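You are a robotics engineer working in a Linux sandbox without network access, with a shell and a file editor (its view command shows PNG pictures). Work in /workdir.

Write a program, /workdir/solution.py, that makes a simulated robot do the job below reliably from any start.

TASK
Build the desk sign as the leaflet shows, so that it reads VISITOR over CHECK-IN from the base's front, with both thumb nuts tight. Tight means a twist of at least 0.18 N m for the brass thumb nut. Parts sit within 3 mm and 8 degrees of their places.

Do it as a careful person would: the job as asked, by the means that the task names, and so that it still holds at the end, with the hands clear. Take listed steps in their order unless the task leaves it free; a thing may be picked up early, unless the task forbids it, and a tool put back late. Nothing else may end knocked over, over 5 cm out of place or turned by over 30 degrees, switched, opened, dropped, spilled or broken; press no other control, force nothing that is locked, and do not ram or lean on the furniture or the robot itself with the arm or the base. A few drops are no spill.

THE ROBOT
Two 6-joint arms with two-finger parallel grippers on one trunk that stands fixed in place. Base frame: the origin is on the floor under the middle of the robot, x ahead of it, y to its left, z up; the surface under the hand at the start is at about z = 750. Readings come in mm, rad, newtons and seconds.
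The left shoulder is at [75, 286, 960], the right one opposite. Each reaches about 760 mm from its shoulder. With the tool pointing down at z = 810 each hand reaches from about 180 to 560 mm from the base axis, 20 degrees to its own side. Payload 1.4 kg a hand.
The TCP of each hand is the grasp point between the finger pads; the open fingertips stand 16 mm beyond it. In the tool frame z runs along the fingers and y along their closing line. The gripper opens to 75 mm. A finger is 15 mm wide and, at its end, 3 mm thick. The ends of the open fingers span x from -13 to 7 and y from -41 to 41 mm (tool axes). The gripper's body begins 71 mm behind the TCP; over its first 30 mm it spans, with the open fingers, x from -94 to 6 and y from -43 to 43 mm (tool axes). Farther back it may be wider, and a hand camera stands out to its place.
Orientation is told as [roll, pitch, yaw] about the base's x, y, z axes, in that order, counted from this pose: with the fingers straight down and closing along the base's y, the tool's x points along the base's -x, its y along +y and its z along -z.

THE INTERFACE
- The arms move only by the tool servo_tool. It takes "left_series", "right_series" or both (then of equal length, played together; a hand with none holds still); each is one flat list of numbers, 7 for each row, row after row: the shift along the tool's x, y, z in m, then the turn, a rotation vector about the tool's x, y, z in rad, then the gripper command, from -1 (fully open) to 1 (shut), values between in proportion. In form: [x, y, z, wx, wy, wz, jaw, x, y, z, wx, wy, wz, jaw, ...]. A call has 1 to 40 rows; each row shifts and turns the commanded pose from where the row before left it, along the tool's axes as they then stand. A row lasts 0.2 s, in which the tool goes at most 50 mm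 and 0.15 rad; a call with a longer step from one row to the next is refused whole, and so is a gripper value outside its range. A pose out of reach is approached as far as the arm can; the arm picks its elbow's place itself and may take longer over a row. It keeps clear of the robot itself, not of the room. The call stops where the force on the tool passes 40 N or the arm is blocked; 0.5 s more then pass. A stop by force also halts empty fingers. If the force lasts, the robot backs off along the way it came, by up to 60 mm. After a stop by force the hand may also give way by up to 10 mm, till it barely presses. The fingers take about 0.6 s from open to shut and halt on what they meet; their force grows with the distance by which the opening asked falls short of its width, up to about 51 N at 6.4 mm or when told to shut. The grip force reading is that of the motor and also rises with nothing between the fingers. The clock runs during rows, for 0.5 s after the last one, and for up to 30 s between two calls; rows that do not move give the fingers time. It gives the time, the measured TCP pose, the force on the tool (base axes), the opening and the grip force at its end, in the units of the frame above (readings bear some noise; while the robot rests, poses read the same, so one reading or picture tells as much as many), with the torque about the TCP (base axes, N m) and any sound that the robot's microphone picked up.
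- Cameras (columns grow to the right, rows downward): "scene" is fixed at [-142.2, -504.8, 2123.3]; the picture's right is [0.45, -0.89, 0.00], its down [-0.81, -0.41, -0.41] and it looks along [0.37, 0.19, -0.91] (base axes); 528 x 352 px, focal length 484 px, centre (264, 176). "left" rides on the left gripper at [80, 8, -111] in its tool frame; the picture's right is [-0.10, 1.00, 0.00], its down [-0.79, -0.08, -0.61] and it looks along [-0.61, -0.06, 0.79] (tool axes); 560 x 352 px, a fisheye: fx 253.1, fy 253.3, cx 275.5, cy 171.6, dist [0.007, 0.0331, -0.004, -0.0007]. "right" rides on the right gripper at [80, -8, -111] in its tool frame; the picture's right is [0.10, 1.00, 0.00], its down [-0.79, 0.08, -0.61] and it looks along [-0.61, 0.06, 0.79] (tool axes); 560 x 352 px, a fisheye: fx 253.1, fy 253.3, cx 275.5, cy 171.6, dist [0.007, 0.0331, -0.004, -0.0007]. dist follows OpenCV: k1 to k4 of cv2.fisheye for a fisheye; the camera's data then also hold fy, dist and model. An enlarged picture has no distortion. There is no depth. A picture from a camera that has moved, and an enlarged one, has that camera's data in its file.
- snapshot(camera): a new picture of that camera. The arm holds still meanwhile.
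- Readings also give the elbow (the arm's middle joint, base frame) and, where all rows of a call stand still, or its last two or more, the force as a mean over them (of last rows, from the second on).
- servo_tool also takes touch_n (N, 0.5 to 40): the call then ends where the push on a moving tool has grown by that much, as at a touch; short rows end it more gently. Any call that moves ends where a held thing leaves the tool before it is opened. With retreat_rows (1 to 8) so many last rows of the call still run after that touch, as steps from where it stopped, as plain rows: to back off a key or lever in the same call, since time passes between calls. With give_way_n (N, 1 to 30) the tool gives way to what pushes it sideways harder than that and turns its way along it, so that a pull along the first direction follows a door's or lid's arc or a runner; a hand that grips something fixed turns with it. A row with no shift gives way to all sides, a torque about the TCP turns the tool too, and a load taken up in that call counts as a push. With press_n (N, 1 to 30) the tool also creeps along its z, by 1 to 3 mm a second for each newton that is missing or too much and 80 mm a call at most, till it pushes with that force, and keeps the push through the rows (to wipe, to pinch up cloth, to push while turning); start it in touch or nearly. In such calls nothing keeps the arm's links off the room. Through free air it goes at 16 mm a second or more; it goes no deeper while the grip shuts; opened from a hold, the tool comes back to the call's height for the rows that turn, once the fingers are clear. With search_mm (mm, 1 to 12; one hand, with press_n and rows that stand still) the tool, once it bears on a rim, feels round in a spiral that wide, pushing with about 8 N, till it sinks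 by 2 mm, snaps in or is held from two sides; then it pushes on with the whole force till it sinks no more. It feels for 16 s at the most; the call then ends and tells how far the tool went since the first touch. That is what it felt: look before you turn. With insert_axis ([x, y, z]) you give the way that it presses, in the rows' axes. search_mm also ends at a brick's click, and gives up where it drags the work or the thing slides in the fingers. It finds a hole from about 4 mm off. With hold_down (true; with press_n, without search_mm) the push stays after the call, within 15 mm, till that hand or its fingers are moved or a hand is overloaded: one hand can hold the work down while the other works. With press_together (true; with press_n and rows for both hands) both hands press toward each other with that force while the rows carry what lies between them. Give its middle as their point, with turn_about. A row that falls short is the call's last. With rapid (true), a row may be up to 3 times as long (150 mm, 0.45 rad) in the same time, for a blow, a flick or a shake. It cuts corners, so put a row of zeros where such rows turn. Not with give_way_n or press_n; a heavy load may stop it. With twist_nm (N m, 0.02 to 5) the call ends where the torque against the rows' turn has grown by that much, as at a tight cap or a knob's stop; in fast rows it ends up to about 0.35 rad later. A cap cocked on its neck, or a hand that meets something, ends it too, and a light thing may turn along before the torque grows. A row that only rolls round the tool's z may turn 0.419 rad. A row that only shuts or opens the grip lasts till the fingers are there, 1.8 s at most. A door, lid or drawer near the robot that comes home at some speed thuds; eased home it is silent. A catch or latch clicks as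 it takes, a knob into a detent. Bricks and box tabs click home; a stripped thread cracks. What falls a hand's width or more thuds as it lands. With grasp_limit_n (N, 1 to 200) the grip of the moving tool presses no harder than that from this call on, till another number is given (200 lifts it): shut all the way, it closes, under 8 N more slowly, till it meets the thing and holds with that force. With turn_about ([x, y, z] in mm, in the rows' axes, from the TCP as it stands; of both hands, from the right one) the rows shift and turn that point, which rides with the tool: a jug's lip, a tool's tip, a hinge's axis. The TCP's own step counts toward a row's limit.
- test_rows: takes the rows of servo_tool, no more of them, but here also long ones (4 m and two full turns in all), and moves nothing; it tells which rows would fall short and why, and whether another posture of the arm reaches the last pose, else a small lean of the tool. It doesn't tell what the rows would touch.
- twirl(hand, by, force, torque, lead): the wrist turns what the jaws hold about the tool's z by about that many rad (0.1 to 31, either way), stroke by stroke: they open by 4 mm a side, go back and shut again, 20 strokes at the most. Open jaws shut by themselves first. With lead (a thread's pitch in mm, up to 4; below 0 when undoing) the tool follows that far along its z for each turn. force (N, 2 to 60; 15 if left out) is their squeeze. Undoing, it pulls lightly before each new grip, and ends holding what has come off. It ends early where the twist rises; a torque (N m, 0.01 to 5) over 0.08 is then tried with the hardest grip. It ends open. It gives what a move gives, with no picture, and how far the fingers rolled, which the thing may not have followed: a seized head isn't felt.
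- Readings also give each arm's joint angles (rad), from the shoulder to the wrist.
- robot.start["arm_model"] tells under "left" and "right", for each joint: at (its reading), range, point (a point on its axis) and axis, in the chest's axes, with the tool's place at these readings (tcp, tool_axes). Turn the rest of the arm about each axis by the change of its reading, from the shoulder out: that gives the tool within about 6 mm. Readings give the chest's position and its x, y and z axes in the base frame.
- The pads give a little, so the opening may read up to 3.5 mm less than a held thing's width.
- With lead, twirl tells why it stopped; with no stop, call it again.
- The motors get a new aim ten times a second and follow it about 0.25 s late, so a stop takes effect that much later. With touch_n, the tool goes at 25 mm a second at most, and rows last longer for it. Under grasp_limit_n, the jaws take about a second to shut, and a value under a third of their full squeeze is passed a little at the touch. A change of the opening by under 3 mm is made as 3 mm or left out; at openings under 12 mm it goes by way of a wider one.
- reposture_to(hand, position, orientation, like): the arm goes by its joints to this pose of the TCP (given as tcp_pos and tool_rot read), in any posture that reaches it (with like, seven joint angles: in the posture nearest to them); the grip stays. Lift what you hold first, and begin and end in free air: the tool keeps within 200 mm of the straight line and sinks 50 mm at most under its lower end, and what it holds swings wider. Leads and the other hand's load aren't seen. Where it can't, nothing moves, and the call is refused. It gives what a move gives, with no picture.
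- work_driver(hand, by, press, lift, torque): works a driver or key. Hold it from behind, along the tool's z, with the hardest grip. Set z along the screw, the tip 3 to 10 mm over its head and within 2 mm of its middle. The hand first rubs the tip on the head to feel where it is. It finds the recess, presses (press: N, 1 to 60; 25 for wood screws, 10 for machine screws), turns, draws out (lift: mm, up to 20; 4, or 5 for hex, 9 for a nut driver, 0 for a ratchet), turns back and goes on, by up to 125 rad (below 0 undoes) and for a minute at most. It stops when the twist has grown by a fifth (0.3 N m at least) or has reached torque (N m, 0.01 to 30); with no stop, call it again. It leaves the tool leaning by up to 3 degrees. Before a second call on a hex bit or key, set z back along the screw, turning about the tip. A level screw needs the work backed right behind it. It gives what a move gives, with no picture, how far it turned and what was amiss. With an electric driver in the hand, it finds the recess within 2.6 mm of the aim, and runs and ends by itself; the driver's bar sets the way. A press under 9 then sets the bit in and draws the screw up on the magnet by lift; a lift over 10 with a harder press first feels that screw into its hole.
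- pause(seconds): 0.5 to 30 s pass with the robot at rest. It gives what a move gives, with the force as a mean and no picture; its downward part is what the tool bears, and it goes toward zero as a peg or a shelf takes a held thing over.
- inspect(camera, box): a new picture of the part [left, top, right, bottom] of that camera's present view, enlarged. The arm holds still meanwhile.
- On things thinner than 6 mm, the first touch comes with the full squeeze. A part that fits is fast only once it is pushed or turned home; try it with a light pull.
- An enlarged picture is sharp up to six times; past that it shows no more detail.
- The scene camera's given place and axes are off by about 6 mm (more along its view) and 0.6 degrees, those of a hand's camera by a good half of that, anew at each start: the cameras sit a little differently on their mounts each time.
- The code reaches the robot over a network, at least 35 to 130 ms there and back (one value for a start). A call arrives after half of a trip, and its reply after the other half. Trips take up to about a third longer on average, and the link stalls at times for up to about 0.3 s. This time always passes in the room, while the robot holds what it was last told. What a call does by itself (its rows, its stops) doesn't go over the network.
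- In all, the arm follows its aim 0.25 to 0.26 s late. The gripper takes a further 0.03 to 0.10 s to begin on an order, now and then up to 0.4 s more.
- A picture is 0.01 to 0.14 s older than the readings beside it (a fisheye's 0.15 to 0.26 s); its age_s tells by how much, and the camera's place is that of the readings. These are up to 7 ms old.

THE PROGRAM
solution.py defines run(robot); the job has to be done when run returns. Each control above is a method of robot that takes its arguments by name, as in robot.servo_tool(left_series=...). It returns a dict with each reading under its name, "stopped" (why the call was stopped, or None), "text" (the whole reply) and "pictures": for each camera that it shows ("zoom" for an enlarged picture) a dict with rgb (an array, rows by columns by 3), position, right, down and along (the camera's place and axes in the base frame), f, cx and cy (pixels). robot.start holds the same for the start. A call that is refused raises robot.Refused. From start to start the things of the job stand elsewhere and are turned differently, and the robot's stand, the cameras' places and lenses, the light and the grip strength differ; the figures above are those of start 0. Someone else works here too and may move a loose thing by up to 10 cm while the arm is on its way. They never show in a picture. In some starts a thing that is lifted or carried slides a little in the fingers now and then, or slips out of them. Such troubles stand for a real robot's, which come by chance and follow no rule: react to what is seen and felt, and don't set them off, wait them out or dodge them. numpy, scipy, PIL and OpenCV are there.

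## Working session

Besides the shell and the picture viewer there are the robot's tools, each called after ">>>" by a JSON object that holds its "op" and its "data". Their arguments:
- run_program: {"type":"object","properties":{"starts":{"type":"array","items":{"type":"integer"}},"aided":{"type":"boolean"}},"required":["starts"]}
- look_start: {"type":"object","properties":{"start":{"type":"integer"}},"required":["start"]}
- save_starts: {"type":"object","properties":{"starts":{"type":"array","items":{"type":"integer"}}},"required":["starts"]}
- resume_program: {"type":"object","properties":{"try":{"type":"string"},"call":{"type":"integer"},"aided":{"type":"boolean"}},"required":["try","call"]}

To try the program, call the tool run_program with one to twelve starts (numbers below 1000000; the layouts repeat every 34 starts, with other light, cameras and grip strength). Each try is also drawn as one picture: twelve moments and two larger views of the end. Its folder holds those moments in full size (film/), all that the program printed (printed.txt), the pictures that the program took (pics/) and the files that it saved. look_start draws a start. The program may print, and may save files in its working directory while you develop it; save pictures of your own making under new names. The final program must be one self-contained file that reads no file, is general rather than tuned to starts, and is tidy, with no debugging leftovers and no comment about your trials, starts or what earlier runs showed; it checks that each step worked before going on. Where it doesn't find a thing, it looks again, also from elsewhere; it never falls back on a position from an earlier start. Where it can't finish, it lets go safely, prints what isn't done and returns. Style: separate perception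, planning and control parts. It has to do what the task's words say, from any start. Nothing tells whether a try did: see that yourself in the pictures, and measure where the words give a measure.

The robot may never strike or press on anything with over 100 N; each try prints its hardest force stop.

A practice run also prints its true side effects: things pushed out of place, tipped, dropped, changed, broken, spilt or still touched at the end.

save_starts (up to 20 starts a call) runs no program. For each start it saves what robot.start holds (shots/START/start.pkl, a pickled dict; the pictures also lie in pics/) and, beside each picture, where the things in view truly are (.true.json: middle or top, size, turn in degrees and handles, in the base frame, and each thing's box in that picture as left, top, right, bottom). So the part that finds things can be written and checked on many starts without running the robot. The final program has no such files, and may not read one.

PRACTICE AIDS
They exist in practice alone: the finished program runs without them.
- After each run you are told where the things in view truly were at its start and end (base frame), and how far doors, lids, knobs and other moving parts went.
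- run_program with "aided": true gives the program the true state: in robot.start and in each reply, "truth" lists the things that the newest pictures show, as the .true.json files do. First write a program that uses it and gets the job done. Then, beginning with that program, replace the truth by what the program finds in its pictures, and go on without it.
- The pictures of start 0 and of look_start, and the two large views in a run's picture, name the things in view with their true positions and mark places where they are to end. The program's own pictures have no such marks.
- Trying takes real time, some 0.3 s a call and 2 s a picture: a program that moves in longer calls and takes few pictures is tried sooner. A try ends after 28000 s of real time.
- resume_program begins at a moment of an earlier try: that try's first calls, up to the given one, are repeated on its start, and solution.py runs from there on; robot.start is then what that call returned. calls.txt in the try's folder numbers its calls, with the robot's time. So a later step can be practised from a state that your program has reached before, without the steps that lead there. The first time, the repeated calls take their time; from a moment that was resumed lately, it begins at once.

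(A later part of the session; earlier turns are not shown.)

```bash
cd /workdir && cat src/90_worker.py
```

```text
# ======================================================================================
# Control: both hands at the desk
# ======================================================================================

class Worker:
    """Looks around and moves things. One hand works at a time; the other is parked."""

    def __init__(self, robot):
        self.hands = {side: Hand(robot, side) for side in ("right", "left")}
        self.arms = [hand.arm for hand in self.hands.values()]
        self.active, self.scene, self.lookouts = self.hands["right"], None, {}
        self.doubtful, self.stuck_with, self.surveys = [], None, 0

    def park(self, hand):
        self._go(hand, read_posture(hand.arm, PARKED[hand.side]))

    def _go(self, hand, posture):
        points, route = gripper_points(round(max(hand.gap, (1 - hand.jaw) / 2 * MAX_GAP))), [posture]
        if hand.held is not None:
            points = np.r_[points, load_points(hand.held, hand.grip)]
        if self.scene is not None:
            route = plan_route(hand.arm, hand.joints, posture, points, Obstacles(self.scene.things(hand.held)))
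        if route is None:
            raise Trouble(f"the {hand.side} arm finds no way")
        hand.follow(route, 0.6 * FAST if isinstance(hand.held, Rail) else FAST)

    def travel(self, hand, posture):
        if hand is not self.active:
            self.park(self.active)
            self.active = hand
        self._go(hand, posture)

    def reach(self, hand, tool):
        self.travel(hand, hand.posture_for(tool))

    def survey(self):
        """Pictures of the whole desk, by arm."""
        pictures = {hand.arm: [] for hand in self.hands.values()}
        for hand in (self.hands["left"], self.hands["right"]):
            hand.aim_gap(MAX_GAP)
            for posture in survey_postures(hand.arm, self.surveys):
                self.travel(hand, posture)
                pictures[hand.arm].append(hand.look())
        self.surveys += 1
        return pictures

    def get_bearings(self):
        """Find all things, and with their help the arms' errors."""
        surveys = self.survey()
        for hand in self.hands.values():
            hand.arm.assume(Arm.TYPICAL)
            hand.white = balance_white(surveys[hand.arm])
            for picture in surveys[hand.arm]:
                picture.white = hand.white
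                picture.update()
        self.scene = Scene(surveys)
        for hand in self.hands.values():
            hand.lens.update()
            self.lookouts[hand] = Lookouts(hand.arm, hand.lens, self.scene.base)

    def look_at(self, targets):
        """Go where most of the targets can be seen; gives the hand and the targets in view."""
        def choice(hand):
            score, posture, shown = self.lookouts[hand].choose(targets, self.scene, hand.joints)
            return score - 2 * (hand is not self.active), hand, posture, shown

        if not targets:
            return self.active, []
        _, hand, posture, shown = max(map(choice, self.hands.values()), key=lambda found: found[0])
        if shown:
            hand.aim_gap(MAX_GAP)
            self.travel(hand, posture)
        return hand, shown

    def look_around(self, thing, place, count, size=None):
        """Pictures of a place from several sides; with a size, enlarged ones of that much."""
        pictures = []
        for _ in range(count):
            hand, shown = self.look_at([spot_target(thing, place, 6.0, [p.eye for p in pictures])])
            if shown:
                pictures.append(hand.zoom(place + box_corners([-size] * 3, [size] * 3)) if size else hand.look())
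        return pictures

    def search(self, kind, place=None):
        """Look for lacking things of a kind around a place, and then everywhere."""
        if place is not None and kind is not Rail:
            self.scene.update(self.look_around(None, np.r_[place[:2], DESK + 30], 5))
        if self.scene.lacks(kind):
            self.scene.update(sum(self.survey().values(), []))

    def study(self, thing):
        """Find out from close pictures how a tile or nut lies."""
        pictures = self.look_around(thing, thing.place, 3, thing.radius + 6)
        fit, found = fit_at(type(thing), pictures, thing.place, self.scene.things(thing), wobble=UNSURE)
        if fit < 0.5:
            raise Trouble(f"{thing.name} can't be made out", thing)
        thing.pose = found.pose_like(thing.pose)

    def read_letters(self, tiles):
        """Read the letters of these tiles, as far as their faces can be seen."""
        used = {tile: [] for tile in tiles}
        while True:
            hand, shown = self.look_at([face_target(tile, eyes) for tile, eyes in used.items()
                                        if tile.letter is None and len(eyes) < 4])
            if not shown:
                return
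            for tile, *_ in shown:
                picture = hand.zoom(tile.corners)
                used[tile].append(picture.eye)
                letter, upside_down = read_face(tile, picture, self.scene.things(tile))
                if letter == "" or (letter and upside_down):
                    tile.pose = tile.pose @ HALF_TURNS[letter == ""]
                tile.letter = letter or None

    def pick(self, hand, thing, grasp):
        """Take a thing up, after making sure that it is still there."""
        def hover():
            tool = thing.pose @ grasp.entry
            hand.aim_gap(grasp.gap)
            self.reach(hand, backed(tool, leeway(hand.arm, tool, backed, APPROACHES)))

        hover()
        self.doubtful.append(thing)
        if not self.scene.confirm(thing, [hand.zoom(thing.corners, 90) if isinstance(thing, Nut) else hand.look()]):
            if not self.scene.confirm(thing, self.look_around(thing, thing.place, 2, thing.radius + 6)):
                raise Trouble(f"{thing.name} is not where it was")
            hover()
        tool = thing.pose @ grasp.entry
        hand.line(backed(tool, 30), tool)
        hand.trim(tool, 1.2)
        hand.take(thing, grasp)
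        if self.scene.on_posts(thing):
            Mounting(hand, self.scene).lift_off()
        else:
            hand.lift()

    def set_down(self, hand, plan, stage=None):
        """Leave the held thing on the desk."""
        thing = hand.held
        for _ in range(3):
            stage = stage or plan.stage_for(hand.arm, hand.grasp)
            tool = stage.release @ hand.grasp.tool
            self.reach(hand, raised(tool, leeway(hand.arm, tool, raised, LIFTS) or LIFTS[0]))
            hand.measure([self.scene.stand])
            tool = stage.release @ hand.grasp.tool
            if np.isfinite(grasp_cost(hand.arm, tool, hand.grasp, plan.obstacles, 0.0)):
                break
            stage = None
        else:
            raise Trouble(f"{thing.name} can't be set down")
        hand.line(raised(tool, 4), pace=10)
        hand.trim(raised(tool, 4), 1.5, 1)
        hand.push([(raised(tool, -2), NO_FORCE)], hand.grip[:3, 3], 3)
        thing.pose = stage.rest
        hand.release()
        self.trust(thing)

    def lay_down(self, hand):
        """Leave the held thing on the bare desk, however it then comes to lie."""
        thing, grasp = hand.held, hand.grasp
        points = np.r_[gripper_points(grasp.gap), load_points(thing, hand.grip)]
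        obstacles = Obstacles(self.scene.things(thing))
        axes = grasp.tool[:3, :3] if isinstance(thing, Rail) else FINGERS_DOWN
        for (_, spot), yaw in itertools.product(free_spots(self.scene, thing, ()), np.arange(0, 360, 30) * DEG):
            tool = frame(rot_z(yaw) @ axes, spot)
            tool = raised(tool, DESK + 8 - transform(tool, points)[:, 2].min())
            if obstacles.clearance(transform(tool, points)) > 7 and grasp_cost(hand.arm, tool, grasp, obstacles) < np.inf:
                self.reach(hand, raised(tool, leeway(hand.arm, tool, raised, LIFTS)))
                hand.line(raised(tool, -7), pace=4)
                thing.pose = hand.tool @ hand.grip
                return hand.release()
        raise Trouble(f"there is no place for {thing.name}")

    def trust(self, thing):
        """A thing that was handled is where it is thought to be."""
        self.doubtful = [other for other in self.doubtful if other is not thing]

    def handle(self, thing, goal=None, direct=True, shunned=()):
        """Take a thing up, and leave it at a stage unless the grasp suits the goal. Gives
        whether it could be taken at all."""
        if isinstance(thing, Nut) or (isinstance(thing, Tile) and not settled(thing.pose)[1]):
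            self.study(thing)
        plan = Transfer(self.scene, thing, self.arms, goal, shunned)
        found = plan.first_hold(direct)
        if found is None:
            return False
        arm, grasp, alias, stage = found
        hand, thing.pose = self.hands[arm.side], thing.pose @ alias
        self.pick(hand, thing, grasp)
        if stage is not None:
            self.set_down(hand, plan, stage)
        return True

    def advance(self, thing, goal=None, direct=True):
        """Handle a thing, or else a neighbour that hinders the hand."""
        if not (self.handle(thing, goal, direct)
                or any(self.handle(other, shunned=[thing]) for other in self.scene.neighbours(thing))):
            raise Trouble(f"there is no way to take {thing.name}", thing)

    def fetch(self, thing, goal):
        """Get a thing into a grasp that suits a goal; gives the hand that holds it."""
        for other in self.scene.in_the_way():
            if other is not thing and not self.scene.on_posts(other):
                self.advance(other)
        for _ in range(6):
            self.advance(thing, goal)
            if self.active.held is thing:
                return self.active
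        raise Trouble(f"{thing.name} doesn't get into a suitable grasp", thing)

    def free_hand(self):
        """After a trouble: put down what is still held, unless it is on the posts, where it can
        stay, and get the hand clear."""
        hand, thing = self.active, self.active.held
        if thing is not None:
            thing.pose = hand.tool @ hand.grip
        if not hand.holds or self.scene.on_posts(thing):
            hand.release()
            hand.anchor()
        elif self.stuck_with is thing:
            self.lay_down(hand)
        else:
            self.stuck_with = thing
            hand.relax()
            hand.lift()
            hand.anchor()
            self.set_down(hand, Transfer(self.scene, thing, []))
        self.stuck_with = None

    def recover(self):
        """Get the hand clear and find again what may have moved."""
        self.free_hand()
        while self.doubtful:
            thing = self.doubtful[-1]
            if thing is self.scene.base:
                self.scene.find_sign(sum(self.survey().values(), []))
            else:
                self.scene.forget(thing)
                self.search(type(thing), thing.place)
            self.trust(thing)
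```

```bash
cd /workdir && cat src/85_skills.py
```

```text
# ======================================================================================
# Control: fitting the parts
# ======================================================================================

NO_FORCE = np.zeros(3)


class Seating:
    """Puts the held tile into a slot. Its leading corner goes in where there is room, is
    pushed into the slot's corner, and stays there while the tile is raised upright."""

    HIGH, OVER = (4.0, 7.0, 50.0), (3.2, 4.0)

    def __init__(self, hand, host, index, scene):
        self.hand, self.host, self.scene = hand, host, scene
        self.tries = {Slot(host, index, side): 0 for side in (-1, 1)}
        self.choose_side()

    def choose_side(self):
        """Lean to the side that has failed less often, or else to the handier one."""
        obstacles = Obstacles(self.scene.things(self.hand.held))
        costs = {slot: slot.cost(self.hand.arm, self.hand.grasp, obstacles, 0.0) + 50 * count
                 for slot, count in self.tries.items()}
        self.slot = min(costs, key=costs.get)
        if np.isinf(costs[self.slot]):
            raise Trouble("the tile has turned in the fingers")

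    def tool(self, place, lean=1.0, swing=0.0):
        return self.slot.leaning(place, lean, swing) @ inverse(self.hand.grip)

    def felt(self):
        return self.slot.place_of(self.hand.tool @ self.hand.grip)

    def push(self, *stages, pace=4.0):
        """Stages are the force toward the corner, the leading corner's place, lean and swing."""
        self.hand.push([(self.tool(*pose), -self.slot.direction(force)) for force, *pose in stages],
                       transform(self.hand.grip, self.slot.lead), pace)

    def measure(self):
        around = transform(self.host.pose, self.slot.rim + box_corners((-24, -60, 0), (24, 16, 0)))
        picture = self.hand.measure([self.scene.base], around)
        self.slot.host = self.scene.as_seen(self.host, picture)
        return picture

    def touch_down(self):
        """Set the tile on the rim. A picture tells least along its line of sight, so the tile
        is taken to be where, on that line, it touches."""
        self.hand.line(self.tool((*self.OVER, 12)), pace=10)
        self.hand.line(self.tool((*self.OVER, 3)), pace=4)
        self.hand.trim(self.tool((*self.OVER, 3)), 1.8, 1)
        self.push((NO_FORCE, (*self.OVER, -4.5), 1.0), pace=3)
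        eye, pose = self.measure().eye, self.hand.held.pose
        poses = [shift(*step * unit(transform(pose, self.slot.lead) - eye)) @ pose
                 for step in np.arange(-5, 5, 0.1)]
        places = np.array([self.slot.place_of(pose) for pose in poses])
        depths = ((SLOT_SIZE - places[:, :2]) * np.tan([TILT_ACROSS, TILT_ALONG])).min(1)
        touching = places[:, 2] < -depths * np.all(places[:, :2] > 0, axis=1)
        if touching.any() and not touching[0]:
            self.hand.grip = inverse(self.hand.tool) @ poses[touching.argmax()]

    def slide_in(self):
        """Whether the tile goes down to the slot's floor."""
        if np.abs(self.felt() - (*self.OVER, -2)).max() > 7:
            return False
        corner = (0.4, 0.2, min(self.felt()[2], -1.8) - 0.3)
        self.push(((3, 3, 4), corner, 1.0))
        if np.any(self.felt()[:2] > (1.6, 1.4)):
            self.push(((4.5, 4.5, 3), corner, 1.0))
        if np.any(self.felt()[:2] < (-3.5, -4.5)):
            return False
        self.push(((2.3, 2.3, 4), (0.7, 0.3, -4.5), 0.8), ((1.7, 1.7, 5.5), (0.5, 0.3, -6), 0.55),
                  ((1.5, 1.5, 7), (0.3, 0.2, -7), 0.3), pace=5)
        if self.felt()[2] > -5.5:
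            self.push(*(((0, 0.5, 6), (0.6, 0.3, -7), 0.3, swing * DEG) for swing in (3, -3, 0)), pace=2.5)
        if self.felt()[2] > -4.5:
            return False
        self.push(((0, 0, 5), (0.5, 0.5, -7), 0.0), pace=6)
        return self.felt()[2] < -5.5

    def run(self):
        for _ in range(4):
            self.measure()
            side = self.slot.side
            self.choose_side()
            if self.slot.side != side:
                self.hand.line(self.tool(self.HIGH))
                self.measure()
            self.touch_down()
            if self.slide_in():
                return
            self.tries[self.slot] += 1
            self.hand.relax()
            self.hand.line(raised(self.hand.tool, 18), pace=6)
            self.hand.line(self.tool(self.HIGH))
        raise Trouble("the tile doesn't go into its slot")


class Mounting:
    """Puts the held rail over the posts: at each step of theirs first the hole near the hand,
    then the far one, which is swung to and fro until it drops."""

    def __init__(self, hand, scene):
        self.hand, self.scene, self.base = hand, scene, scene.base

    def tool(self, near, far, offset=(0, 0), swing=0.0):
        """The tool's pose with the holes at these heights."""
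        axes = rot_z(swing / (2 * POST_Y)) @ rot_x((far - near) / (2 * POST_Y))
        hole = frame(axes, (offset[0], offset[1] - POST_Y, near))
        return self.base.pose @ hole @ shift(0, POST_Y, 0) @ inverse(self.hand.grip)

    def beside(self, height):
        return self.tool(POST_TIP + height, POST_TIP + height + 2, (-30, 0))

    def felt(self):
        """The heights of the near hole and of the far one."""
        holes = np.c_[Base.posts, (0, 0)]
        return transform(inverse(self.base.pose) @ self.hand.tool @ self.hand.grip, holes)[:, 2]

    def push(self, tools, force=NO_FORCE):
        self.hand.push([(tool, force) for tool in tools], transform(self.hand.grip, (0, -60, 0)), 3)

    def pass_step(self, level):
        """Whether both holes go over the step of the posts that ends at this height."""
        self.hand.line(self.tool(level + 5, level + 12), pace=8)
        self.hand.trim(self.tool(level + 5, level + 12))
        self.push([self.tool(level - 5, level + 7)])
        for radius in (1.5, 3.0):
            if self.felt()[0] > level - 2.5:
                self.push([self.tool(level - 5, level + 7, offset) for offset in [*circle(radius, 0, 8), (0, 0)]])
        if self.felt()[0] > level - 2.5:
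            return False
        self.push([self.tool(level - 6, level - 9)])
        for width in (9, 18):
            self.push([self.tool(level - 6, level - 9, swing=swing) for swing in (width, -width, 0)])
            if self.felt()[1] < level - 4:
                return True
        return False

    def lift_off(self):
        """Level the rail and draw it off the posts."""
        self.hand.relax()
        level = self.felt().max()
        self.hand.line(self.tool(level, level), self.tool(POST_TIP + 12, POST_TIP + 14), pace=6)

    def run(self):
        seat = self.hand.held.seat
        for _ in range(3):
            self.hand.line(self.beside(10))
            self.base = self.scene.as_seen(self.scene.base, self.hand.measure([]))
            if all(self.pass_step(top) for _, top in POST_STEPS[::-1] if top > seat):
                self.hand.line(self.tool(seat + 1, seat + 1), pace=6)
                self.push([self.tool(seat - 1, seat - 1)], -2 * UP)
                if np.all(self.felt() - seat < (2.5, 5)):
                    return
            self.lift_off()
        raise Trouble("the rail doesn't go over the posts")


class AtPost:
    """Work at the tip of one post."""

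    def __init__(self, hand, post, scene):
        self.hand, self.post, self.scene = hand, post, scene
        self.tip = transform(scene.base.pose, (*post, POST_TIP))

    @property
    def shank(self):
        return self.tip + box_corners((-9, -9, -85), (9, 9, 0))

    def find_tip(self, picture):
        self.tip = transform(self.scene.as_seen(self.scene.base, picture).pose, (*self.post, POST_TIP))


class Threading(AtPost):
    """Puts the held thumb nut on a post and gives it its first turn."""

    @property
    def yaws(self):
        if not np.isfinite(nut_cost(self.hand.arm, self.hand.grasp, self.tip)):
            raise Trouble("the nut has turned in the fingers")
        return starting_yaws(self.hand.arm, self.tip, self.hand.grasp.tool)

    def tool(self, height, yaw):
        """The tool's pose with the nut's collar that high over the post's tip."""
        return frame(rot_z(yaw), self.tip + (height - NUT_COLLAR[1]) * UP) @ inverse(self.hand.grip)

    def felt(self):
        """The nut's collar from the post's tip."""
        return transform(self.hand.tool @ self.hand.grip, NUT_COLLAR[1] * UP) - self.tip

    def push(self, height, yaws, force, pace):
        self.hand.push([(self.tool(height, yaw), -force * UP) for yaw in yaws], self.hand.grip[:3, 3], pace)

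    def run(self):
        hand = self.hand
        for _ in range(4):
            hand.line(self.tool(NUT_HOVER, self.yaws[0]))
            self.find_tip(hand.measure([], self.shank))
            yaws = self.yaws
            hand.line(self.tool(3, yaws[0]), pace=4)
            hand.trim(self.tool(3, yaws[0]), 0.7, 4)
            self.push(-6, yaws[:1], 0, 3)
            self.push(-9, yaws[:1], 2, 3)
            self.push(self.felt()[2] - 0.5, yaws, 3, FAST)
            if self.felt()[2] < -3 and np.linalg.norm(self.felt()[:2]) < 5:
                return
            hand.relax()
            hand.line(self.tool(3, yaws[-1]), pace=4)
            hand.follow([hand.posture_for(self.tool(3, yaw)) for yaw in yaws[::-1]], dwell=0)
        raise Trouble("the nut doesn't go on its post")


class Screwing(AtPost):
    """Screws a started thumb nut down, stroke by stroke, and tightens it."""

    OPEN, LIGHT_SQUEEZE, WHOLE_WAY = 50.0, 14.0, 9 * 2 * np.pi
    SEATING_TWIST, TIGHT_TWIST, FULL_TWIST, TIGHTENING_LEAD = 0.08, 0.24, 0.3, 3.4 * DEG

    def __init__(self, hand, post, scene, nut):
        super().__init__(hand, post, scene)
        self.nut, self.hold = nut, turning_tool(hand.arm, self.tip)
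        self.yaws = stroke_yaws(hand.arm, self.tip, self.hold, TURNING_HEIGHTS)
        self.friction = []

    def tool(self, yaw):
        return frame(rot_z(yaw), self.tip + (NUT_SEAT - POST_TIP) * UP) @ self.hold

    def above(self):
        """A pose over the nut from which the fingers can come down around it."""
        for yaw in self.yaws:
            if distance := leeway(self.hand.arm, self.tool(yaw), backed, APPROACHES[1:]):
                return backed(self.tool(yaw), distance)
        raise Trouble("the nut is out of reach")

    @property
    def yaw(self):
        middle = self.yaws.mean()
        return middle + heading(rot_z(-middle) @ -self.hand.tool[:3, 0])

    def regrip(self, yaw, squeeze):
        """Let the nut go, turn to a yaw and grip it there."""
        hand = self.hand
        hand.relax()
        hand.open(self.OPEN)
        yaws = np.linspace(self.yaw, yaw, int(abs(yaw - self.yaw) / (8 * DEG)) + 2)
        hand.follow([hand.posture_for(self.tool(yaw)) for yaw in yaws], dwell=0)
        hand.shut(squeeze)
        if abs(hand.gap - 2 * NUT_HEAD[0]) > 4:
            raise Trouble("the nut is not on its post", self.nut)

    def turn(self, yaws):
        self.hand.push([(self.tool(yaw), -UP) for yaw in yaws], np.zeros(3), FAST)

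    def run_down(self):
        """One stroke with a grip that slips at a light twist; whether the nut met the rail."""
        self.regrip(self.yaws[0], self.LIGHT_SQUEEZE)
        for part in np.array_split(self.yaws[1:], 3):
            self.turn(part)
            if len(self.friction) >= 3 and self.hand.twist > np.median(self.friction) + self.SEATING_TWIST:
                return True
            self.friction.append(self.hand.twist)
        return False

    def tighten(self):
        """Turn on with the full grip; whether the nut has borne a twist that makes it tight. The
        wrist's command leads the nut by a fixed angle, which bounds the twist."""
        self.regrip(self.yaws[len(self.yaws) // 4], 200)
        twists = [0.0] * 4
        while np.mean(twists[-4:]) < self.FULL_TWIST and len(twists) < 50 and self.yaw > self.yaws[-2]:
            self.turn([self.yaw - self.TIGHTENING_LEAD])
            twists.append(self.hand.twist - np.median(self.friction))
        return np.mean(twists[-4:]) > self.TIGHT_TWIST

    def run(self):
        self.find_tip(self.hand.zoom(self.shank))
        self.hand.line(self.tool(self.yaw), pace=8)
        strokes = int(self.WHOLE_WAY / np.ptp(self.yaws))
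        for stroke in range(2 * strokes):
            if (self.run_down() or stroke >= strokes) and self.tighten():
                return
        raise Trouble("the nut doesn't get tight")
```

```bash
cd /workdir && cat src/95_job.py src/55_letters.py
```

```text
# ======================================================================================
# The job
# ======================================================================================

class Job(Worker):
    """The leaflet's steps. Each is checked; it is due until it has passed, and again if the
    part that it built in turns out not to be there."""

    MOST_TROUBLES = 8

    def __init__(self, robot):
        super().__init__(robot)
        self.passed = {}
        self.steps = [("finding the parts", self.get_bearings),
                      *self.row_steps(LOWER_ROW, "lower"), ("the slotted rail", self.put_rail, True),
                      *self.row_steps(UPPER_ROW, "upper"), ("the top rail", self.put_rail, False)]
        for side, post in zip(("right", "left"), Base.posts):
            self.steps += [(f"starting the {side} nut", self.start_nut, post),
                           (f"tightening the {side} nut", self.tighten_nut, post)]

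    def row_steps(self, row, name):
        return [*((f"tile {letter} in slot {index + 1} of the {name} row", self.put_tile, row, index)
                  for index, letter in enumerate(row)), (f"checking the {name} row", self.check_row, row)]

    def steps_due(self):
        return [step for step in self.steps
                if step[0] not in self.passed or self.passed[step[0]] not in [None, *self.scene.built]]

    def host_of(self, row):
        return next(thing for thing in [self.scene.base, *self.scene.built] if getattr(thing, "row", "") == row)

    def tiles_in(self, host):
        seats = np.array([Slot(host, index).seat[:3, 3] for index in range(len(host.row))])
        return [thing for thing in self.scene.built if np.linalg.norm(seats - thing.place, axis=1).min() < 5]

    def tile_with(self, letter, goal):
        """A loose tile with this letter; tiles that can't be read where they lie are moved."""
        def effort(tile):
            return np.linalg.norm(tile.place - self.scene.base.place)

        for _ in range(8):
            if not any(tile.letter == letter for tile in self.scene.all_loose(Tile)):
                self.read_letters(self.scene.all_loose(Tile))
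            found, unread = ([t for t in self.scene.all_loose(Tile) if t.letter == k] for k in (letter, None))
            if found:
                return min(found, key=effort)
            if unread:
                tile = min(unread, key=effort)
                self.study(tile)
                self.read_letters([tile])
                if tile.letter is None:
                    self.advance(tile, goal, direct=False)
            elif self.scene.lacks(Tile):
                self.search(Tile)
            else:
                for tile in self.scene.all_loose(Tile):
                    tile.letter = None
        raise Trouble(f"no tile {letter} is found")

    def put_tile(self, row, index):
        host, hand = self.host_of(row), self.hands["right"]
        slots = [Slot(host, index, side) for side in (-1, 1)]
        for tile in self.tiles_in(host):
            if (tile.place - slots[0].seat[:3, 3]) @ host.pose[:3, 1] < 0:
                self.scene.loosen(tile)
        obstacles = Obstacles(self.scene.things(*self.scene.all_loose(Tile), *self.scene.in_the_way()))

        @functools.lru_cache(maxsize=None)
        def goal(arm, grasp):
            return min(slot.cost(arm, grasp, obstacles) for slot in slots) if arm is hand.arm else np.inf

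        tile = self.tile_with(row[index], goal)
        self.fetch(tile, goal)
        seating = Seating(hand, host, index, self.scene)
        self.reach(hand, seating.tool(Seating.HIGH))
        seating.run()
        self.scene.build_in(tile, Slot(host, index).seat)
        hand.release()
        self.check_tiles([tile], host)
        self.trust(tile)
        return tile

    def check_tiles(self, tiles, host):
        """See from the front that these tiles show their letters and sit in their slots."""
        used, doubts = {tile: [] for tile in tiles}, Counter()
        while used:
            hand, shown = self.look_at([face_target(tile, eyes) for tile, eyes in used.items() if doubts[tile] < 5])
            if not shown:
                tile = next(iter(used))
                raise Trouble(f"tile {tile.letter} doesn't sit in its slot", tile)
            for tile, *_ in shown:
                picture = hand.zoom(transform(tile.pose, box_corners((-20, -40, -34), (20, 40, 24))))
                used[tile].append(picture.eye)
                sits = self.scene.sits(tile, host, picture)
                doubts[tile] += 1 if sits is None else 2
                if sits:
                    del used[tile]

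    def check_row(self, row):
        self.check_tiles(self.tiles_in(self.host_of(row)), self.host_of(row))

    def put_rail(self, slotted):
        hand, base = self.hands["right"], self.scene.base
        if not any(rail.slotted == slotted for rail in self.scene.all_loose(Rail)):
            self.search(Rail)
            raise Trouble("a rail is not found")
        rail = next(rail for rail in self.scene.all_loose(Rail) if rail.slotted == slotted)
        seat = base.pose @ shift(0, 0, rail.seat)
        obstacles = Obstacles(self.scene.things(rail, *self.scene.in_the_way()))

        def goal(arm, grasp):
            return rail_cost(arm, grasp, rail, base, obstacles) if arm is hand.arm else np.inf

        if np.abs(rail.corners - transform(seat, rail.solids[0].corners)).max() > 2.5:
            self.fetch(rail, goal)
            mounting = Mounting(hand, self.scene)
            self.reach(hand, mounting.beside(15))
            mounting.run()
            hand.release()
        self.scene.build_in(rail, seat)
        if not all(self.is_down(rail, np.array([*post, rail.height]), post) for post in Base.posts):
            raise Trouble("the rail doesn't sit on its seat", rail)
        self.trust(rail)
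        return rail

    def is_down(self, thing, point, post):
        """Whether a point of a part on a post is seen at its place, in one of a few views."""
        base, eyes = self.scene.base, []
        points = transform(base.pose, box_corners((-20, -20, 10), (20, 20, 150)) + (*post, 0))
        ahead = transform(thing.pose, point) - 22 * base.pose[:3, 0]
        for _ in range(3):
            hand, _ = self.look_at([Target(thing, ahead[None], -base.pose[:3, 0], (0.35, 1.0), eyes, 12 * DEG)])
            picture = hand.zoom(points)
            eyes.append(picture.eye)
            if abs(self.scene.rise(thing, point, base, picture)) < 2.5:
                return True
        return False

    def start_nut(self, post):
        tip = transform(self.scene.base.pose, (*post, POST_TIP))
        if not self.scene.all_loose(Nut):
            self.search(Nut)
            raise Trouble("a thumb nut is not found")
        nut = min(self.scene.all_loose(Nut), key=lambda nut: np.linalg.norm(nut.place - tip))
        if not self.scene.on_posts(nut):
            hand = self.fetch(nut, functools.lru_cache(maxsize=None)(functools.partial(nut_cost, tip=tip)))
            threading = Threading(hand, post, self.scene)
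            self.reach(hand, threading.tool(NUT_HOVER, threading.yaws[0]))
            threading.run()
            hand.release()
        self.scene.build_in(nut, self.scene.base.pose @ shift(*post, POST_TIP))
        self.trust(nut)
        return nut

    def tighten_nut(self, post):
        seat = self.scene.base.pose @ shift(*post, NUT_SEAT)
        nut = min(self.scene.built, key=lambda thing: np.linalg.norm(thing.place - seat[:3, 3]))
        screwing = max((Screwing(hand, post, self.scene, nut) for hand in self.hands.values()),
                       key=lambda screwing: len(screwing.yaws) + 3 * (screwing.hand is self.active))
        screwing.hand.aim_gap(screwing.OPEN)
        self.reach(screwing.hand, screwing.above())
        screwing.run()
        screwing.hand.release()
        nut.pose = seat
        if not self.is_down(nut, np.zeros(3), post):
            raise Trouble("the nut doesn't sit on the rail")

    def work(self):
        """Do the steps that are due; gives the trouble at which it gives up, if any."""
        troubles, shaken = Counter(), False
        while self.steps_due():
            name, action, *arguments = self.steps_due()[0]
            try:
                if shaken and self.scene is not None:
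                    self.recover()
                else:
                    self.passed[name] = action(*arguments)
                shaken = False
            except Exception as trouble:
                troubles[name] += 1
                if troubles[name] >= self.MOST_TROUBLES:
                    return trouble
                self.doubtful += filter(None, [getattr(trouble, "thing", None)])
                shaken = True
        return None

    def leave(self):
        """Let go of what is held and take both hands out of the way."""
        for hand in (self.active, *self.hands.values()):
            try:
                if hand.held is not None:
                    self.free_hand()
                self.park(hand)
            except Exception as trouble:
                print(f"The {hand.side} hand stays where it is: {trouble}.")


def run(robot):
    job = Job(robot)
    trouble = job.work()
    job.leave()
    if trouble is None:
        print("The sign reads VISITOR over CHECK-IN, and both thumb nuts are tight.")
    else:
        print(f"Not done ({trouble}):", "; ".join(step[0] for step in job.steps_due()))


# ======================================================================================
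# Perception: the letters
# ======================================================================================

FACE_STEP, GLYPH_HALF, GLYPH_PLAY = 0.5, np.array([12.0, 16.5]), 2.5
HALF_TURNS = frame(rot_x(np.pi)), frame(rot_z(np.pi))


def face_points(half):
    """A grid on a tile's letter face: rows downward, columns to the reader's right."""
    right, down = np.meshgrid(*(np.arange(-h, h + 0.1, FACE_STEP) for h in half))
    return np.stack([np.full_like(right, -TILE[0] / 2 - 0.7), -right, -down], -1)


@functools.lru_cache(maxsize=None)
def glyph(letter):
    spots = -face_points(GLYPH_HALF)[..., 1:] * [1, -1]
    lines = [np.linspace(a, b, 40) for stroke in STROKES[letter] for a, b in zip(stroke, stroke[1:])]
    distance = cKDTree(np.concatenate(lines)).query(spots)[0]
    return (1 / (1 + np.exp((distance - 2.2) / 0.4))).astype(np.float32)


def face_view(picture, pose, others, play=GLYPH_PLAY):
    """A tile's letter face as it would look from straight ahead, and the pixels per mm in the
    worse direction; None if it can't be seen."""
    points = transform(pose, face_points(GLYPH_HALF + play))
    probes, way = transform(pose, face_points((9.5, 14))[::8, ::8]), picture.eye - pose[:3, 3]
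    facing = -unit(way) @ pose[:3, 0]
    if facing < 0.2 or not np.all(picture.shows("open", probes)[0] & ~picture.hidden(probes, others)):
        return None, 0.0
    red = sample(picture.rgb[..., 0], picture.project(points))
    return red, facing * picture.focal[0] / np.linalg.norm(way)


def marking(view):
    """How much the brightest marks on a face stand out."""
    low, high = np.percentile(view[12:-12, 12:-12] + 6, (30, 96))
    return np.log(high / low)


def guess_face(tile, pictures, others):
    """Turn a tile's frame so that the face that more likely bears the letter is toward -x."""
    def evidence(pose):
        views = [face_view(picture, pose, others) for picture in pictures]
        view, detail = max(views, key=lambda view: view[1])
        return detail * (min(marking(view), 0.7) - 0.35) if detail else 0.0

    tile.pose = max((tile.pose, tile.pose @ HALF_TURNS[1]), key=evidence)


def read_face(tile, picture, others):
    """The letter on a tile's -x face and whether it is upside down there; "" for a blank
    face, None if it can't be told."""
    seen = Tile(tile.pose)
    refine(seen, [picture], others, (6, 3, 2), np.r_[[1 * DEG] * 3, 3.0, 3.0, 2.0], 900)
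    view, detail = face_view(picture, seen.pose, others)
    if detail < 0.8:
        return None, False
    if marking(view) < 0.25:
        return "", False
    scores = sorted((cv2.matchTemplate(np.rot90(view, 2 * turned).copy(), glyph(letter),
                                       cv2.TM_CCOEFF_NORMED).max(), letter, turned)
                    for letter in STROKES for turned in range(1 + (letter not in SAME_UPSIDE_DOWN)))
    (second, _, _), (best, letter, turned) = scores[-2:]
    return (letter if best > 0.7 and best > second + 0.04 else None), bool(turned)


def letter_offset(letter, pose, picture, others, play=8.0):
    """How far below and to the right of its place a letter shows on a tile's face; None if the
    face can't be seen, inf if the letter isn't there."""
    view, _ = face_view(picture, pose, others, play)
    if view is None:
        return None
    scores = cv2.matchTemplate(view, glyph(letter), cv2.TM_CCOEFF_NORMED)
    cell = np.array(np.unravel_index(scores.argmax(), scores.shape))
    return cell * FACE_STEP - play if scores.max() > 0.72 else np.full(2, np.inf)
```

```bash
cd /workdir && cat src/75_grasps.py
```

```text
# ======================================================================================
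# Planning: grasps, and changes of grasp by way of the desk
# ======================================================================================

class Grasp:
    """The tool's pose in a thing's frame, the width between the pads, and how poor a hold it is.

    With a skew the fingers meet the thing turned by that much, and align it as they shut."""

    def __init__(self, tool, width, cost, skew=None):
        self.tool, self.width, self.cost = tool, width, cost
        self.entry = tool if skew is None else frame(rotation(skew)) @ tool
        self.gap = round(min(width + 18 + (0 if skew is None else 24 * np.linalg.norm(skew)), MAX_GAP))


Hold = namedtuple("Hold", "arm grasp")
Stage = namedtuple("Stage", "release rest cost")
STEEPEST, STAGE_COST, TYPICAL_SQUEEZE, PAD_LENGTH = -0.4, 12.0, 1.2, 18.0
GRIPPER_HULL = gripper_points(30)[ConvexHull(gripper_points(30)).vertices]


def grasp_frame(closing, approach, tip):
    """The tool's pose with the fingertips' middle at `tip`."""
    return frame(np.c_[np.cross(closing, approach), closing, approach], tip - 16 * approach)


def tile_grasps():
    """Grasps across each pair of faces, from all around, deep and shallow."""
    grasps = []
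    for axis, flip, angle in itertools.product(range(3), (1, -1), np.arange(0, 360, 10) * DEG):
        closing = flip * np.eye(3)[axis]
        approach = np.roll([0, np.cos(angle), np.sin(angle)], axis)
        steep = abs(approach[2])
        asides = (0, -13, 13, -19, 19)[:1 + 2 * (axis < 2) * ((steep < 0.9) * 1 + (steep < 0.7))]
        forward = [7 * np.cross(closing, np.round(approach))] * int(axis == 0 and steep > 0.9)
        for aim in [*np.outer(asides, UP), *forward]:
            slope = np.maximum(np.abs(approach), 1e-9)
            before, beyond = (((TILE / 2 + way * aim * np.sign(approach)) / slope).min() for way in (1, -1))
            for bite, cost in ((24, 0.0), (17, 0.5), (9.5, 2.0), (6.5, 3.5)):
                if bite < before + beyond + 1 and (bite > 7 or before < 10):
                    tool = grasp_frame(closing, approach, aim + (bite - before) * approach)
                    grasps.append(Grasp(tool, TILE[axis], cost + 0.5 * axis + aim @ aim / 18**2))
    return grasps


def nut_grasps():
    """Grasps across the head, from above, from below and from the side; and across the faces."""
    grasps = []
    for beyond, cost in ((6.5, 0.0), (3.5, 1.0), (1.0, 2.5)):
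        for angle in np.arange(0, 360, 10) * DEG:
            approach = np.array([np.sin(angle), 0, np.cos(angle)])
            tool = grasp_frame(np.array([0, 1, 0]), approach, 2.5 * UP + beyond * approach)
            grasps.append(Grasp(tool, 2 * NUT_HEAD[0], cost))
        for flip in (1, -1):
            tool = grasp_frame(flip * UP, np.array([1, 0, 0]), np.array([beyond - 3, 0, 0]))
            grasps.append(Grasp(tool, NUT_HEAD[2] - NUT_COLLAR[1], cost + 3))
    return grasps


def rail_grasps():
    """Grasps across a rail near its right end, with the camera on that end's side."""
    return [Grasp(shift(0, -along, depth) @ frame(rot_x(tilt * DEG) @ rot_z(np.pi / 2) @ FINGERS_DOWN)
                  @ shift(0, 0, -16), 28.0, abs(along - 115) / 12 + abs(tilt) / 20 + cost)
            for along in (70, 85, 100, 115, 124) for tilt in (-10, 0, 10, 20, 30)
            for depth, cost in ((-6, 0.0), (-2, 1.0), (2.5, 3.0))]


GRASPS = {Tile: tile_grasps(), Nut: nut_grasps(), Rail: rail_grasps()}

# By how many degrees a grasp may be skewed about the vertical, and about a level axis.
SKEWS = {Tile: ((-28, -14, 14, 28), (-8, 8)), Nut: ((-10, 10), ()), Rail: ((), (-10, -5, 5, 10))}

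# How far a grasp on a nut may be shifted along the tool's x and z.
NUT_SHIFTS = ((-4.5, 0), (4.5, 0), (0, -2.5), (-3.5, -2.5), (3.5, -2.5))

# How a part may be let go on the desk, how it then rests, and what that costs.
RESTS = {
    Tile: [(np.eye(3), np.eye(3), 0.0),
           *((turn(way * np.pi / 2),) * 2 + (6.0,) for turn in (rot_x, rot_y) for way in (-1, 1))],
    Nut: [(np.eye(3), np.eye(3), 0.0),
          *((rot_y(way * release * DEG), rot_y(way * rest * DEG), cost) for way in (-1, 1)
            for release, rest, cost in ((15, 0, 2.5), (55, 47, 5.0), (90, 90, 8.0), (104, 90, 10.0)))],
    Rail: [(np.eye(3), np.eye(3), 0.0)]}


def makeshifts(grasp, thing):
    """The skewed and shifted variants of a grasp, for a thing as it lies. The pads square a tile
    only if they pinch its faces; else it stays as it is, held by two edges."""
    def skewed(skew):
        cost, tool = grasp.cost + np.linalg.norm(skew) / (5 * DEG), frame(rotation(skew)) @ grasp.tool
        if isinstance(thing, Tile) and grasp.width > TILE[0]:
            return Grasp(tool, np.abs(tool[:3, 1]) @ np.minimum(TILE, np.where(
                np.abs(grasp.tool[:3, 1]) > 0.9, np.inf, PAD_LENGTH)), cost + 2)
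        return Grasp(grasp.tool, grasp.width, cost, skew)

    up = thing.pose[2, :3]
    axes = up, np.cross(up, grasp.tool[:3, 1])
    return [*(skewed(axis * angle * DEG) for axis, angles in zip(axes, SKEWS[type(thing)]) for angle in angles),
            *(Grasp(grasp.tool @ shift(x, 0, z), grasp.width, grasp.cost + 2 - z)
              for x, z in NUT_SHIFTS * isinstance(thing, Nut))]


def rough_costs(arms, tools, poses):
    """About how awkward each arm's tool, given in a thing's frame, is at each of the thing's
    poses; this minds only the arm and the desk."""
    tools, costs = np.reshape(tools, (-1, 4, 4)), np.full((len(arms), len(poses)), np.inf)
    steep = tools[:, :3, 2] @ poses[:, 2, :3].T < STEEPEST
    for arm in dict.fromkeys(arms):
        pairs = np.argwhere(steep & np.array([other is arm for other in arms])[:, None])
        for rows, columns in (part.T for part in np.array_split(pairs, len(pairs) // 20000 + 1)):
            placed = poses[columns] @ tools[rows]
            height = (placed[:, 2, :3] @ GRIPPER_HULL.T).min(1) + placed[:, 2, 3] - DESK
            room = arm.room(arm.rough_joints(placed))
            cost = (3 * (1 + placed[:, 2, 2]) + 0.1 / np.maximum(room, 0.02)
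                    + np.maximum(6 / np.maximum(height, TIGHT), TYPICAL_SQUEEZE))
            costs[rows, columns] = np.where((room > 0.02) & (height > TIGHT), cost, np.inf)
    return costs


def leeway(arm, tool, move, distances):
    """The first of these distances by which the arm can move the tool from a pose; else 0."""
    return next((d for d in distances if arm.joints_for(move(tool, d), margin=0.04) is not None), 0.0)


def grasp_cost(arm, tool, grasp, obstacles, needed=TIGHT):
    """How awkward it is to take or leave a thing with the tool at a pose; inf if impossible."""
    joints = arm.joints_for(tool, margin=0.02 + 0.015 * needed)
    if tool[2, 2] > STEEPEST or joints is None:
        return np.inf
    opened, closed = gripper_points(grasp.gap), gripper_points(round(grasp.width))
    reading = arm.forward(joints) @ inverse(tool)
    clear = obstacles.room(tool, reading @ tool, opened, 12.0)
    if clear <= needed or not obstacles.allow_links(arm, joints):
        return np.inf
    back, lift = leeway(arm, tool, backed, APPROACHES), leeway(arm, tool, raised, LIFTS)
    if not (back and lift):
        return np.inf
    for way, points in [*((backed(tool, share * back), opened) for share in (0.2, 0.45, 0.7, 1)),
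                        *((raised(tool, share * lift), closed) for share in (0, 0.5, 1))]:
        clear = obstacles.room(way, reading @ way, points, clear)
        if clear <= needed:
            return np.inf
    blind = Stand.solids[0].hides(transform(backed(tool, back), arm.mount[:3, 3]), transform(tool, [(0, 0, 25)]))
    return (3 * (1 + tool[2, 2]) + 6 / clear + 0.1 / arm.room(joints) + 3 * blind[0]
            + (APPROACHES[0] - back + LIFTS[0] - lift) / 15)


def free_spots(scene, thing, shunned):
    """Places on the bare desk with room around them, spread out, as (cost, place)."""
    spots = level_grid(DESK, 12.0).reshape(-1, 3)
    spots = spots[(spots[:, :2] @ scene.extent[:, :2].T + scene.extent[:, 2]).max(1) < -25]
    for other in shunned:
        spots = spots[other.distance(spots) > 130]
    low, high = (np.min([other.distance(spots + height * UP) for other in scene.things(thing)
                         if other.corners[:, 2].max() > DESK + height], 0) for height in (2, 95))
    costs = np.where(low > 32, 60 / np.clip(low, 32, 90) + 80 / np.clip(high, 20, 160), np.inf)
    chosen = []
    while np.isfinite(costs.min()):
        chosen.append((costs.min(), spots[costs.argmin()]))
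        costs[np.linalg.norm(spots - chosen[-1][1], axis=1) < 60] = np.inf
    return chosen


def stages(thing, spots, obstacles):
    """The ways in which a thing can be left at these spots."""
    corners = transform(inverse(thing.pose), thing.corners)

    def on_desk(axes, spot):
        return frame(axes, spot - (corners @ axes[2]).min() * UP)

    found = [Stage(on_desk(rot_z(yaw) @ release, spot), on_desk(rot_z(yaw) @ rest, spot),
                   STAGE_COST + cost + own + np.linalg.norm(spot - thing.place) / 400)
             for cost, spot in spots for release, rest, own in RESTS[type(thing)]
             for yaw in np.arange(0, 360, 30) * DEG]
    if isinstance(thing, Rail):
        points = load_points(thing, shift(0, 0, 8))
        found = [s for s in found if obstacles.clearance(transform(s.rest, points), 8.0) > 7.5]
    return found


class Transfer:
    """Plans how a thing gets into a grasp that suits a goal, by way of the desk if need be.

    `goal(arm, grasp)` tells how awkward a grasp is for what is to be done with the thing; without
    a goal any stage will do that is not near the shunned things. All choices are first rated
    roughly; the most promising are then rated exactly."""

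    def __init__(self, scene, thing, arms, goal=None, shunned=()):
        self.thing, self.obstacles = thing, Obstacles(scene.things(thing))
        self.aliases = np.array(thing.aliases)
        self.holds = [Hold(arm, grasp) for arm in arms for grasp in GRASPS[type(thing)]]
        self.goals = np.array([goal(*hold) if goal else np.inf for hold in self.holds])
        if np.isfinite(self.goals).any():
            self.goals -= self.goals.min()
        self.stages = stages(thing, free_spots(scene, thing, shunned), self.obstacles)
        self.releases, self.rests = (np.reshape([stage[k] for stage in self.stages], (-1, 4, 4)) for k in (0, 1))
        self.own = np.array([stage.cost for stage in self.stages])

    @staticmethod
    def _leavings(holds, releases):
        """The rough costs of leaving the thing from these holds at these poses."""
        return rough_costs([hold.arm for hold in holds], [hold.grasp.tool for hold in holds], releases)

    def _takings(self, holds, poses):
        """The rough costs of taking the thing, by hold, pose and alias."""
        costs = rough_costs([hold.arm for hold in holds], [hold.grasp.entry for hold in holds],
                            (poses[:, None] @ self.aliases).reshape(-1, 4, 4))
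        own = np.array([hold.grasp.cost for hold in holds])
        return (costs + own[:, None]).reshape(len(holds), len(poses), len(self.aliases))

    def _take(self, hold, pose, rough):
        """The exact cost of taking the thing at a pose, and the alias with which it is lowest."""
        (arm, grasp), best = hold, (np.inf, None)
        for k in np.argsort(rough):
            if rough[k] < best[0]:
                cost = grasp.cost + grasp_cost(arm, pose @ self.aliases[k] @ grasp.entry, grasp, self.obstacles)
                best = (cost, self.aliases[k]) if cost < best[0] else best
        return best

    def _onward(self, goals, column):
        """The exact cost of a stage and of going on from it."""
        pose, finals, best = self.rests[column], np.flatnonzero(np.isfinite(goals)), np.inf
        takings = self._takings([self.holds[row] for row in finals], pose[None])[:, 0]
        rough = takings.min(1) + goals[finals]
        for k in np.argsort(rough)[:8]:
            if rough[k] < best:
                best = min(best, self._take(self.holds[finals[k]], pose, takings[k])[0] + goals[finals[k]])
        return self.own[column] + best

    def _rough_onward(self, goals):
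        """The rough cost of each stage and of going on from it."""
        finals, onward = np.flatnonzero(np.isfinite(goals)), np.full(len(self.stages), np.inf)
        for rows in np.array_split(finals, len(finals) // 30 + 1):
            takings = self._takings([self.holds[row] for row in rows], self.rests).min(2)
            onward = np.minimum(onward, (takings + goals[rows, None]).min(0, initial=np.inf))
        return self.own + onward

    def _best(self, holds, takings, leavings, onward, goals):
        """The total cost, the hold's number and the stage of the best way through a stage."""
        onward, rated = onward.copy(), set()
        for _ in range(1500 if leavings.size else 0):
            totals = takings[:, None] + leavings + onward
            row, column = np.unravel_index(totals.argmin(), totals.shape)
            if not np.isfinite(totals[row, column]):
                break
            if goals is not None and column not in rated:
                onward[column] = self._onward(goals, column)
                rated.add(column)
            elif (row, column) not in rated:
                arm, grasp = holds[row]
                leavings[row, column] = grasp_cost(arm, self.releases[column] @ grasp.tool, grasp, self.obstacles)
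                rated.add((row, column))
            else:
                return totals[row, column], row, self.stages[column]
        return np.inf, None, None

    def _staging(self, holds, takings):
        """The best way through a stage from which the goal is one, two or three grasps away;
        failing that, through any stage."""
        leavings, goals = self._leavings(holds, self.releases), self.goals
        for _ in range(3):
            onward = self._rough_onward(goals)
            best = self._best(holds, takings, leavings, onward, goals)
            if np.isfinite(best[0]):
                return best
            useful = np.argsort(onward)[:min(np.isfinite(onward).sum(), 150)]
            goals = (self._leavings(self.holds, self.releases[useful]) + onward[useful]).min(1, initial=np.inf)
        cost, row, stage = self._best(holds, takings, leavings, self.own, None)
        return cost + 3 * STAGE_COST, row, stage

    def _first(self, holds, goals):
        pose = self.thing.pose
        rough = self._takings(holds, pose[None])[:, 0]
        takes = {row: self._take(holds[row], pose, rough[row]) for row in np.flatnonzero(np.isfinite(goals))}
        cost, row = min(((takes[row][0] + goals[row], row) for row in takes), default=(np.inf, None))
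        stage = None
        if cost > STAGE_COST + 6:
            takes = [self._take(hold, pose, costs) for hold, costs in zip(holds, rough)]
            rows = [row for row, take in enumerate(takes) if np.isfinite(take[0])]
            staged = self._staging([holds[row] for row in rows], np.array([takes[row][0] for row in rows]))
            if staged[0] < cost:
                cost, row, stage = staged[0], rows[staged[1]], staged[2]
        return (*holds[row], takes[row][1], stage) if np.isfinite(cost) else None

    def first_hold(self, direct=True):
        """The arm, the grasp and the alias with which to take the thing, and its stage, which is
        None if the grasp suits the goal; None if the thing can't be taken."""
        goals = self.goals if direct else np.full(len(self.holds), np.inf)
        found = self._first(self.holds, goals)
        if found is None:
            holds = [Hold(arm, variant) for arm, grasp in self.holds for variant in makeshifts(grasp, self.thing)]
            found = self._first(holds, np.repeat(goals, len(holds) // len(goals)))
        return found

    def stage_for(self, arm, grasp):
        """Where to leave the thing that is held with this grasp."""
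        stage = self._staging([Hold(arm, grasp)], np.zeros(1))[2]
        if stage is None:
            raise Trouble(f"there is no place for {self.thing.name}")
        return stage


# ======================================================================================
# Planning: the parts' places
# ======================================================================================

TILT_ACROSS, TILT_ALONG = 11 * DEG, 4.5 * DEG
NUT_HOVER, STARTING_HEIGHTS, TURNING_HEIGHTS = 18.0, (-3, 11), (-6, 0)


class Slot:
    """A tile's place. The tile goes in leaning to the left and to one side (`side` is 1 away
    from the reader, -1 toward), so that one corner leads. That corner's place is told from
    the slot's own corner: inward across the slot, inward along it, and up from the rim."""

    def __init__(self, host, index, side=1):
        self.host, self.index, self.side = host, index, side
        self.ways = np.array([-side, -1, 1])
        self.lead = np.array([side, 1, -1]) * TILE / 2
        self.rim = np.array([0, slot_y(index, len(host.row)), host.height])
        self.corner = self.rim - self.ways * (*SLOT_SIZE, 0) / 2

    @property
    def seat(self):
        return self.host.pose @ shift(*self.rim + (TILE[2] / 2 - SLOT_DEPTH) * UP)

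    def leaning(self, place, lean=1.0, swing=0.0):
        """The tile's pose with its leading corner at a place, and that share of the full lean."""
        axes = rot_z(swing) @ rot_y(lean * self.side * TILT_ACROSS) @ rot_x(-lean * TILT_ALONG)
        return self.host.pose @ frame(axes, self.corner + self.ways * place) @ shift(*-self.lead)

    def place_of(self, pose):
        """The place of the leading corner of a tile with this pose."""
        return (transform(inverse(self.host.pose) @ pose, self.lead) - self.corner) * self.ways

    def direction(self, vector):
        return self.host.pose[:3, :3] @ (self.ways * vector)

    def cost(self, arm, grasp, obstacles, needed=TIGHT):
        """How awkward a grasp is for putting a tile in; the camera has to be on the right."""
        x, y, z = grasp.tool[:3, :3].T
        tip = transform(grasp.tool, (0, 0, 16))
        if abs(y[0]) < 0.95 or x[1] > -0.6 or z[1] < -0.2 or not -6 < tip[2] < 19:
            return np.inf
        poses = [self.leaning((3, 3, -3)), self.leaning((0.6, 0.6, -SLOT_DEPTH), 0.0)]
        return sum(grasp_cost(arm, pose @ grasp.tool, grasp, obstacles, needed) for pose in poses)


def rail_cost(arm, grasp, rail, base, obstacles):
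    """How awkward a grasp is for putting a rail over the posts."""
    tools = [base.pose @ shift(0, 0, height) @ grasp.tool for height in (rail.seat, POST_TIP + 15)]
    if arm.joints_for(tools[1], margin=0.08) is None:
        return np.inf
    return grasp_cost(arm, tools[0], grasp, obstacles)


def stroke_yaws(arm, tip, tool, heights):
    """The yaws, clockwise, through which an arm can turn a nut at these heights over a post's
    tip; `tool` is the tool's pose in the nut's frame."""
    yaws = heading(tip - arm.foot) + np.arange(112, -113, -8) * DEG
    free = [all(arm.joints_for(frame(rot_z(yaw), tip + height * UP) @ tool, margin=0.08) is not None
                for height in heights) for yaw in yaws]
    runs, count = ndimage.label(free)
    return max((yaws[runs == k + 1] for k in range(count)), key=len, default=yaws[:0])


def starting_yaws(arm, tip, tool):
    """The yaws of a nut's first turn; at the first of them it can also be held over the tip."""
    yaws, high = (stroke_yaws(arm, tip, tool, heights) for heights in (STARTING_HEIGHTS, [NUT_HOVER + 8]))
    return yaws[yaws <= high[0]] if np.isin(high, yaws).any() else yaws[:0]


def turning_tool(arm, tip):
    """The tool's pose, in a seated nut's frame, with which an arm has the longest stroke."""
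    tools = [frame(rot_y(-tilt * DEG) @ FINGERS_DOWN, 3.5 * UP) @ shift(0, 0, -12) for tilt in (0, 10, 20, 30)]
    return max(tools, key=lambda tool: len(stroke_yaws(arm, tip, tool, TURNING_HEIGHTS)) - 12 * abs(tool[2, 0]))


def nut_cost(arm, grasp, tip):
    """How awkward a grasp is for starting a nut on a post."""
    if grasp.tool[2, 2] > -np.cos(35 * DEG) or abs(grasp.tool[2, 1]) > 0.1:
        return np.inf
    count = len(starting_yaws(arm, tip, grasp.tool))
    return 100 / count + 4 * abs(grasp.tool[2, 0]) if count > 10 else np.inf
```

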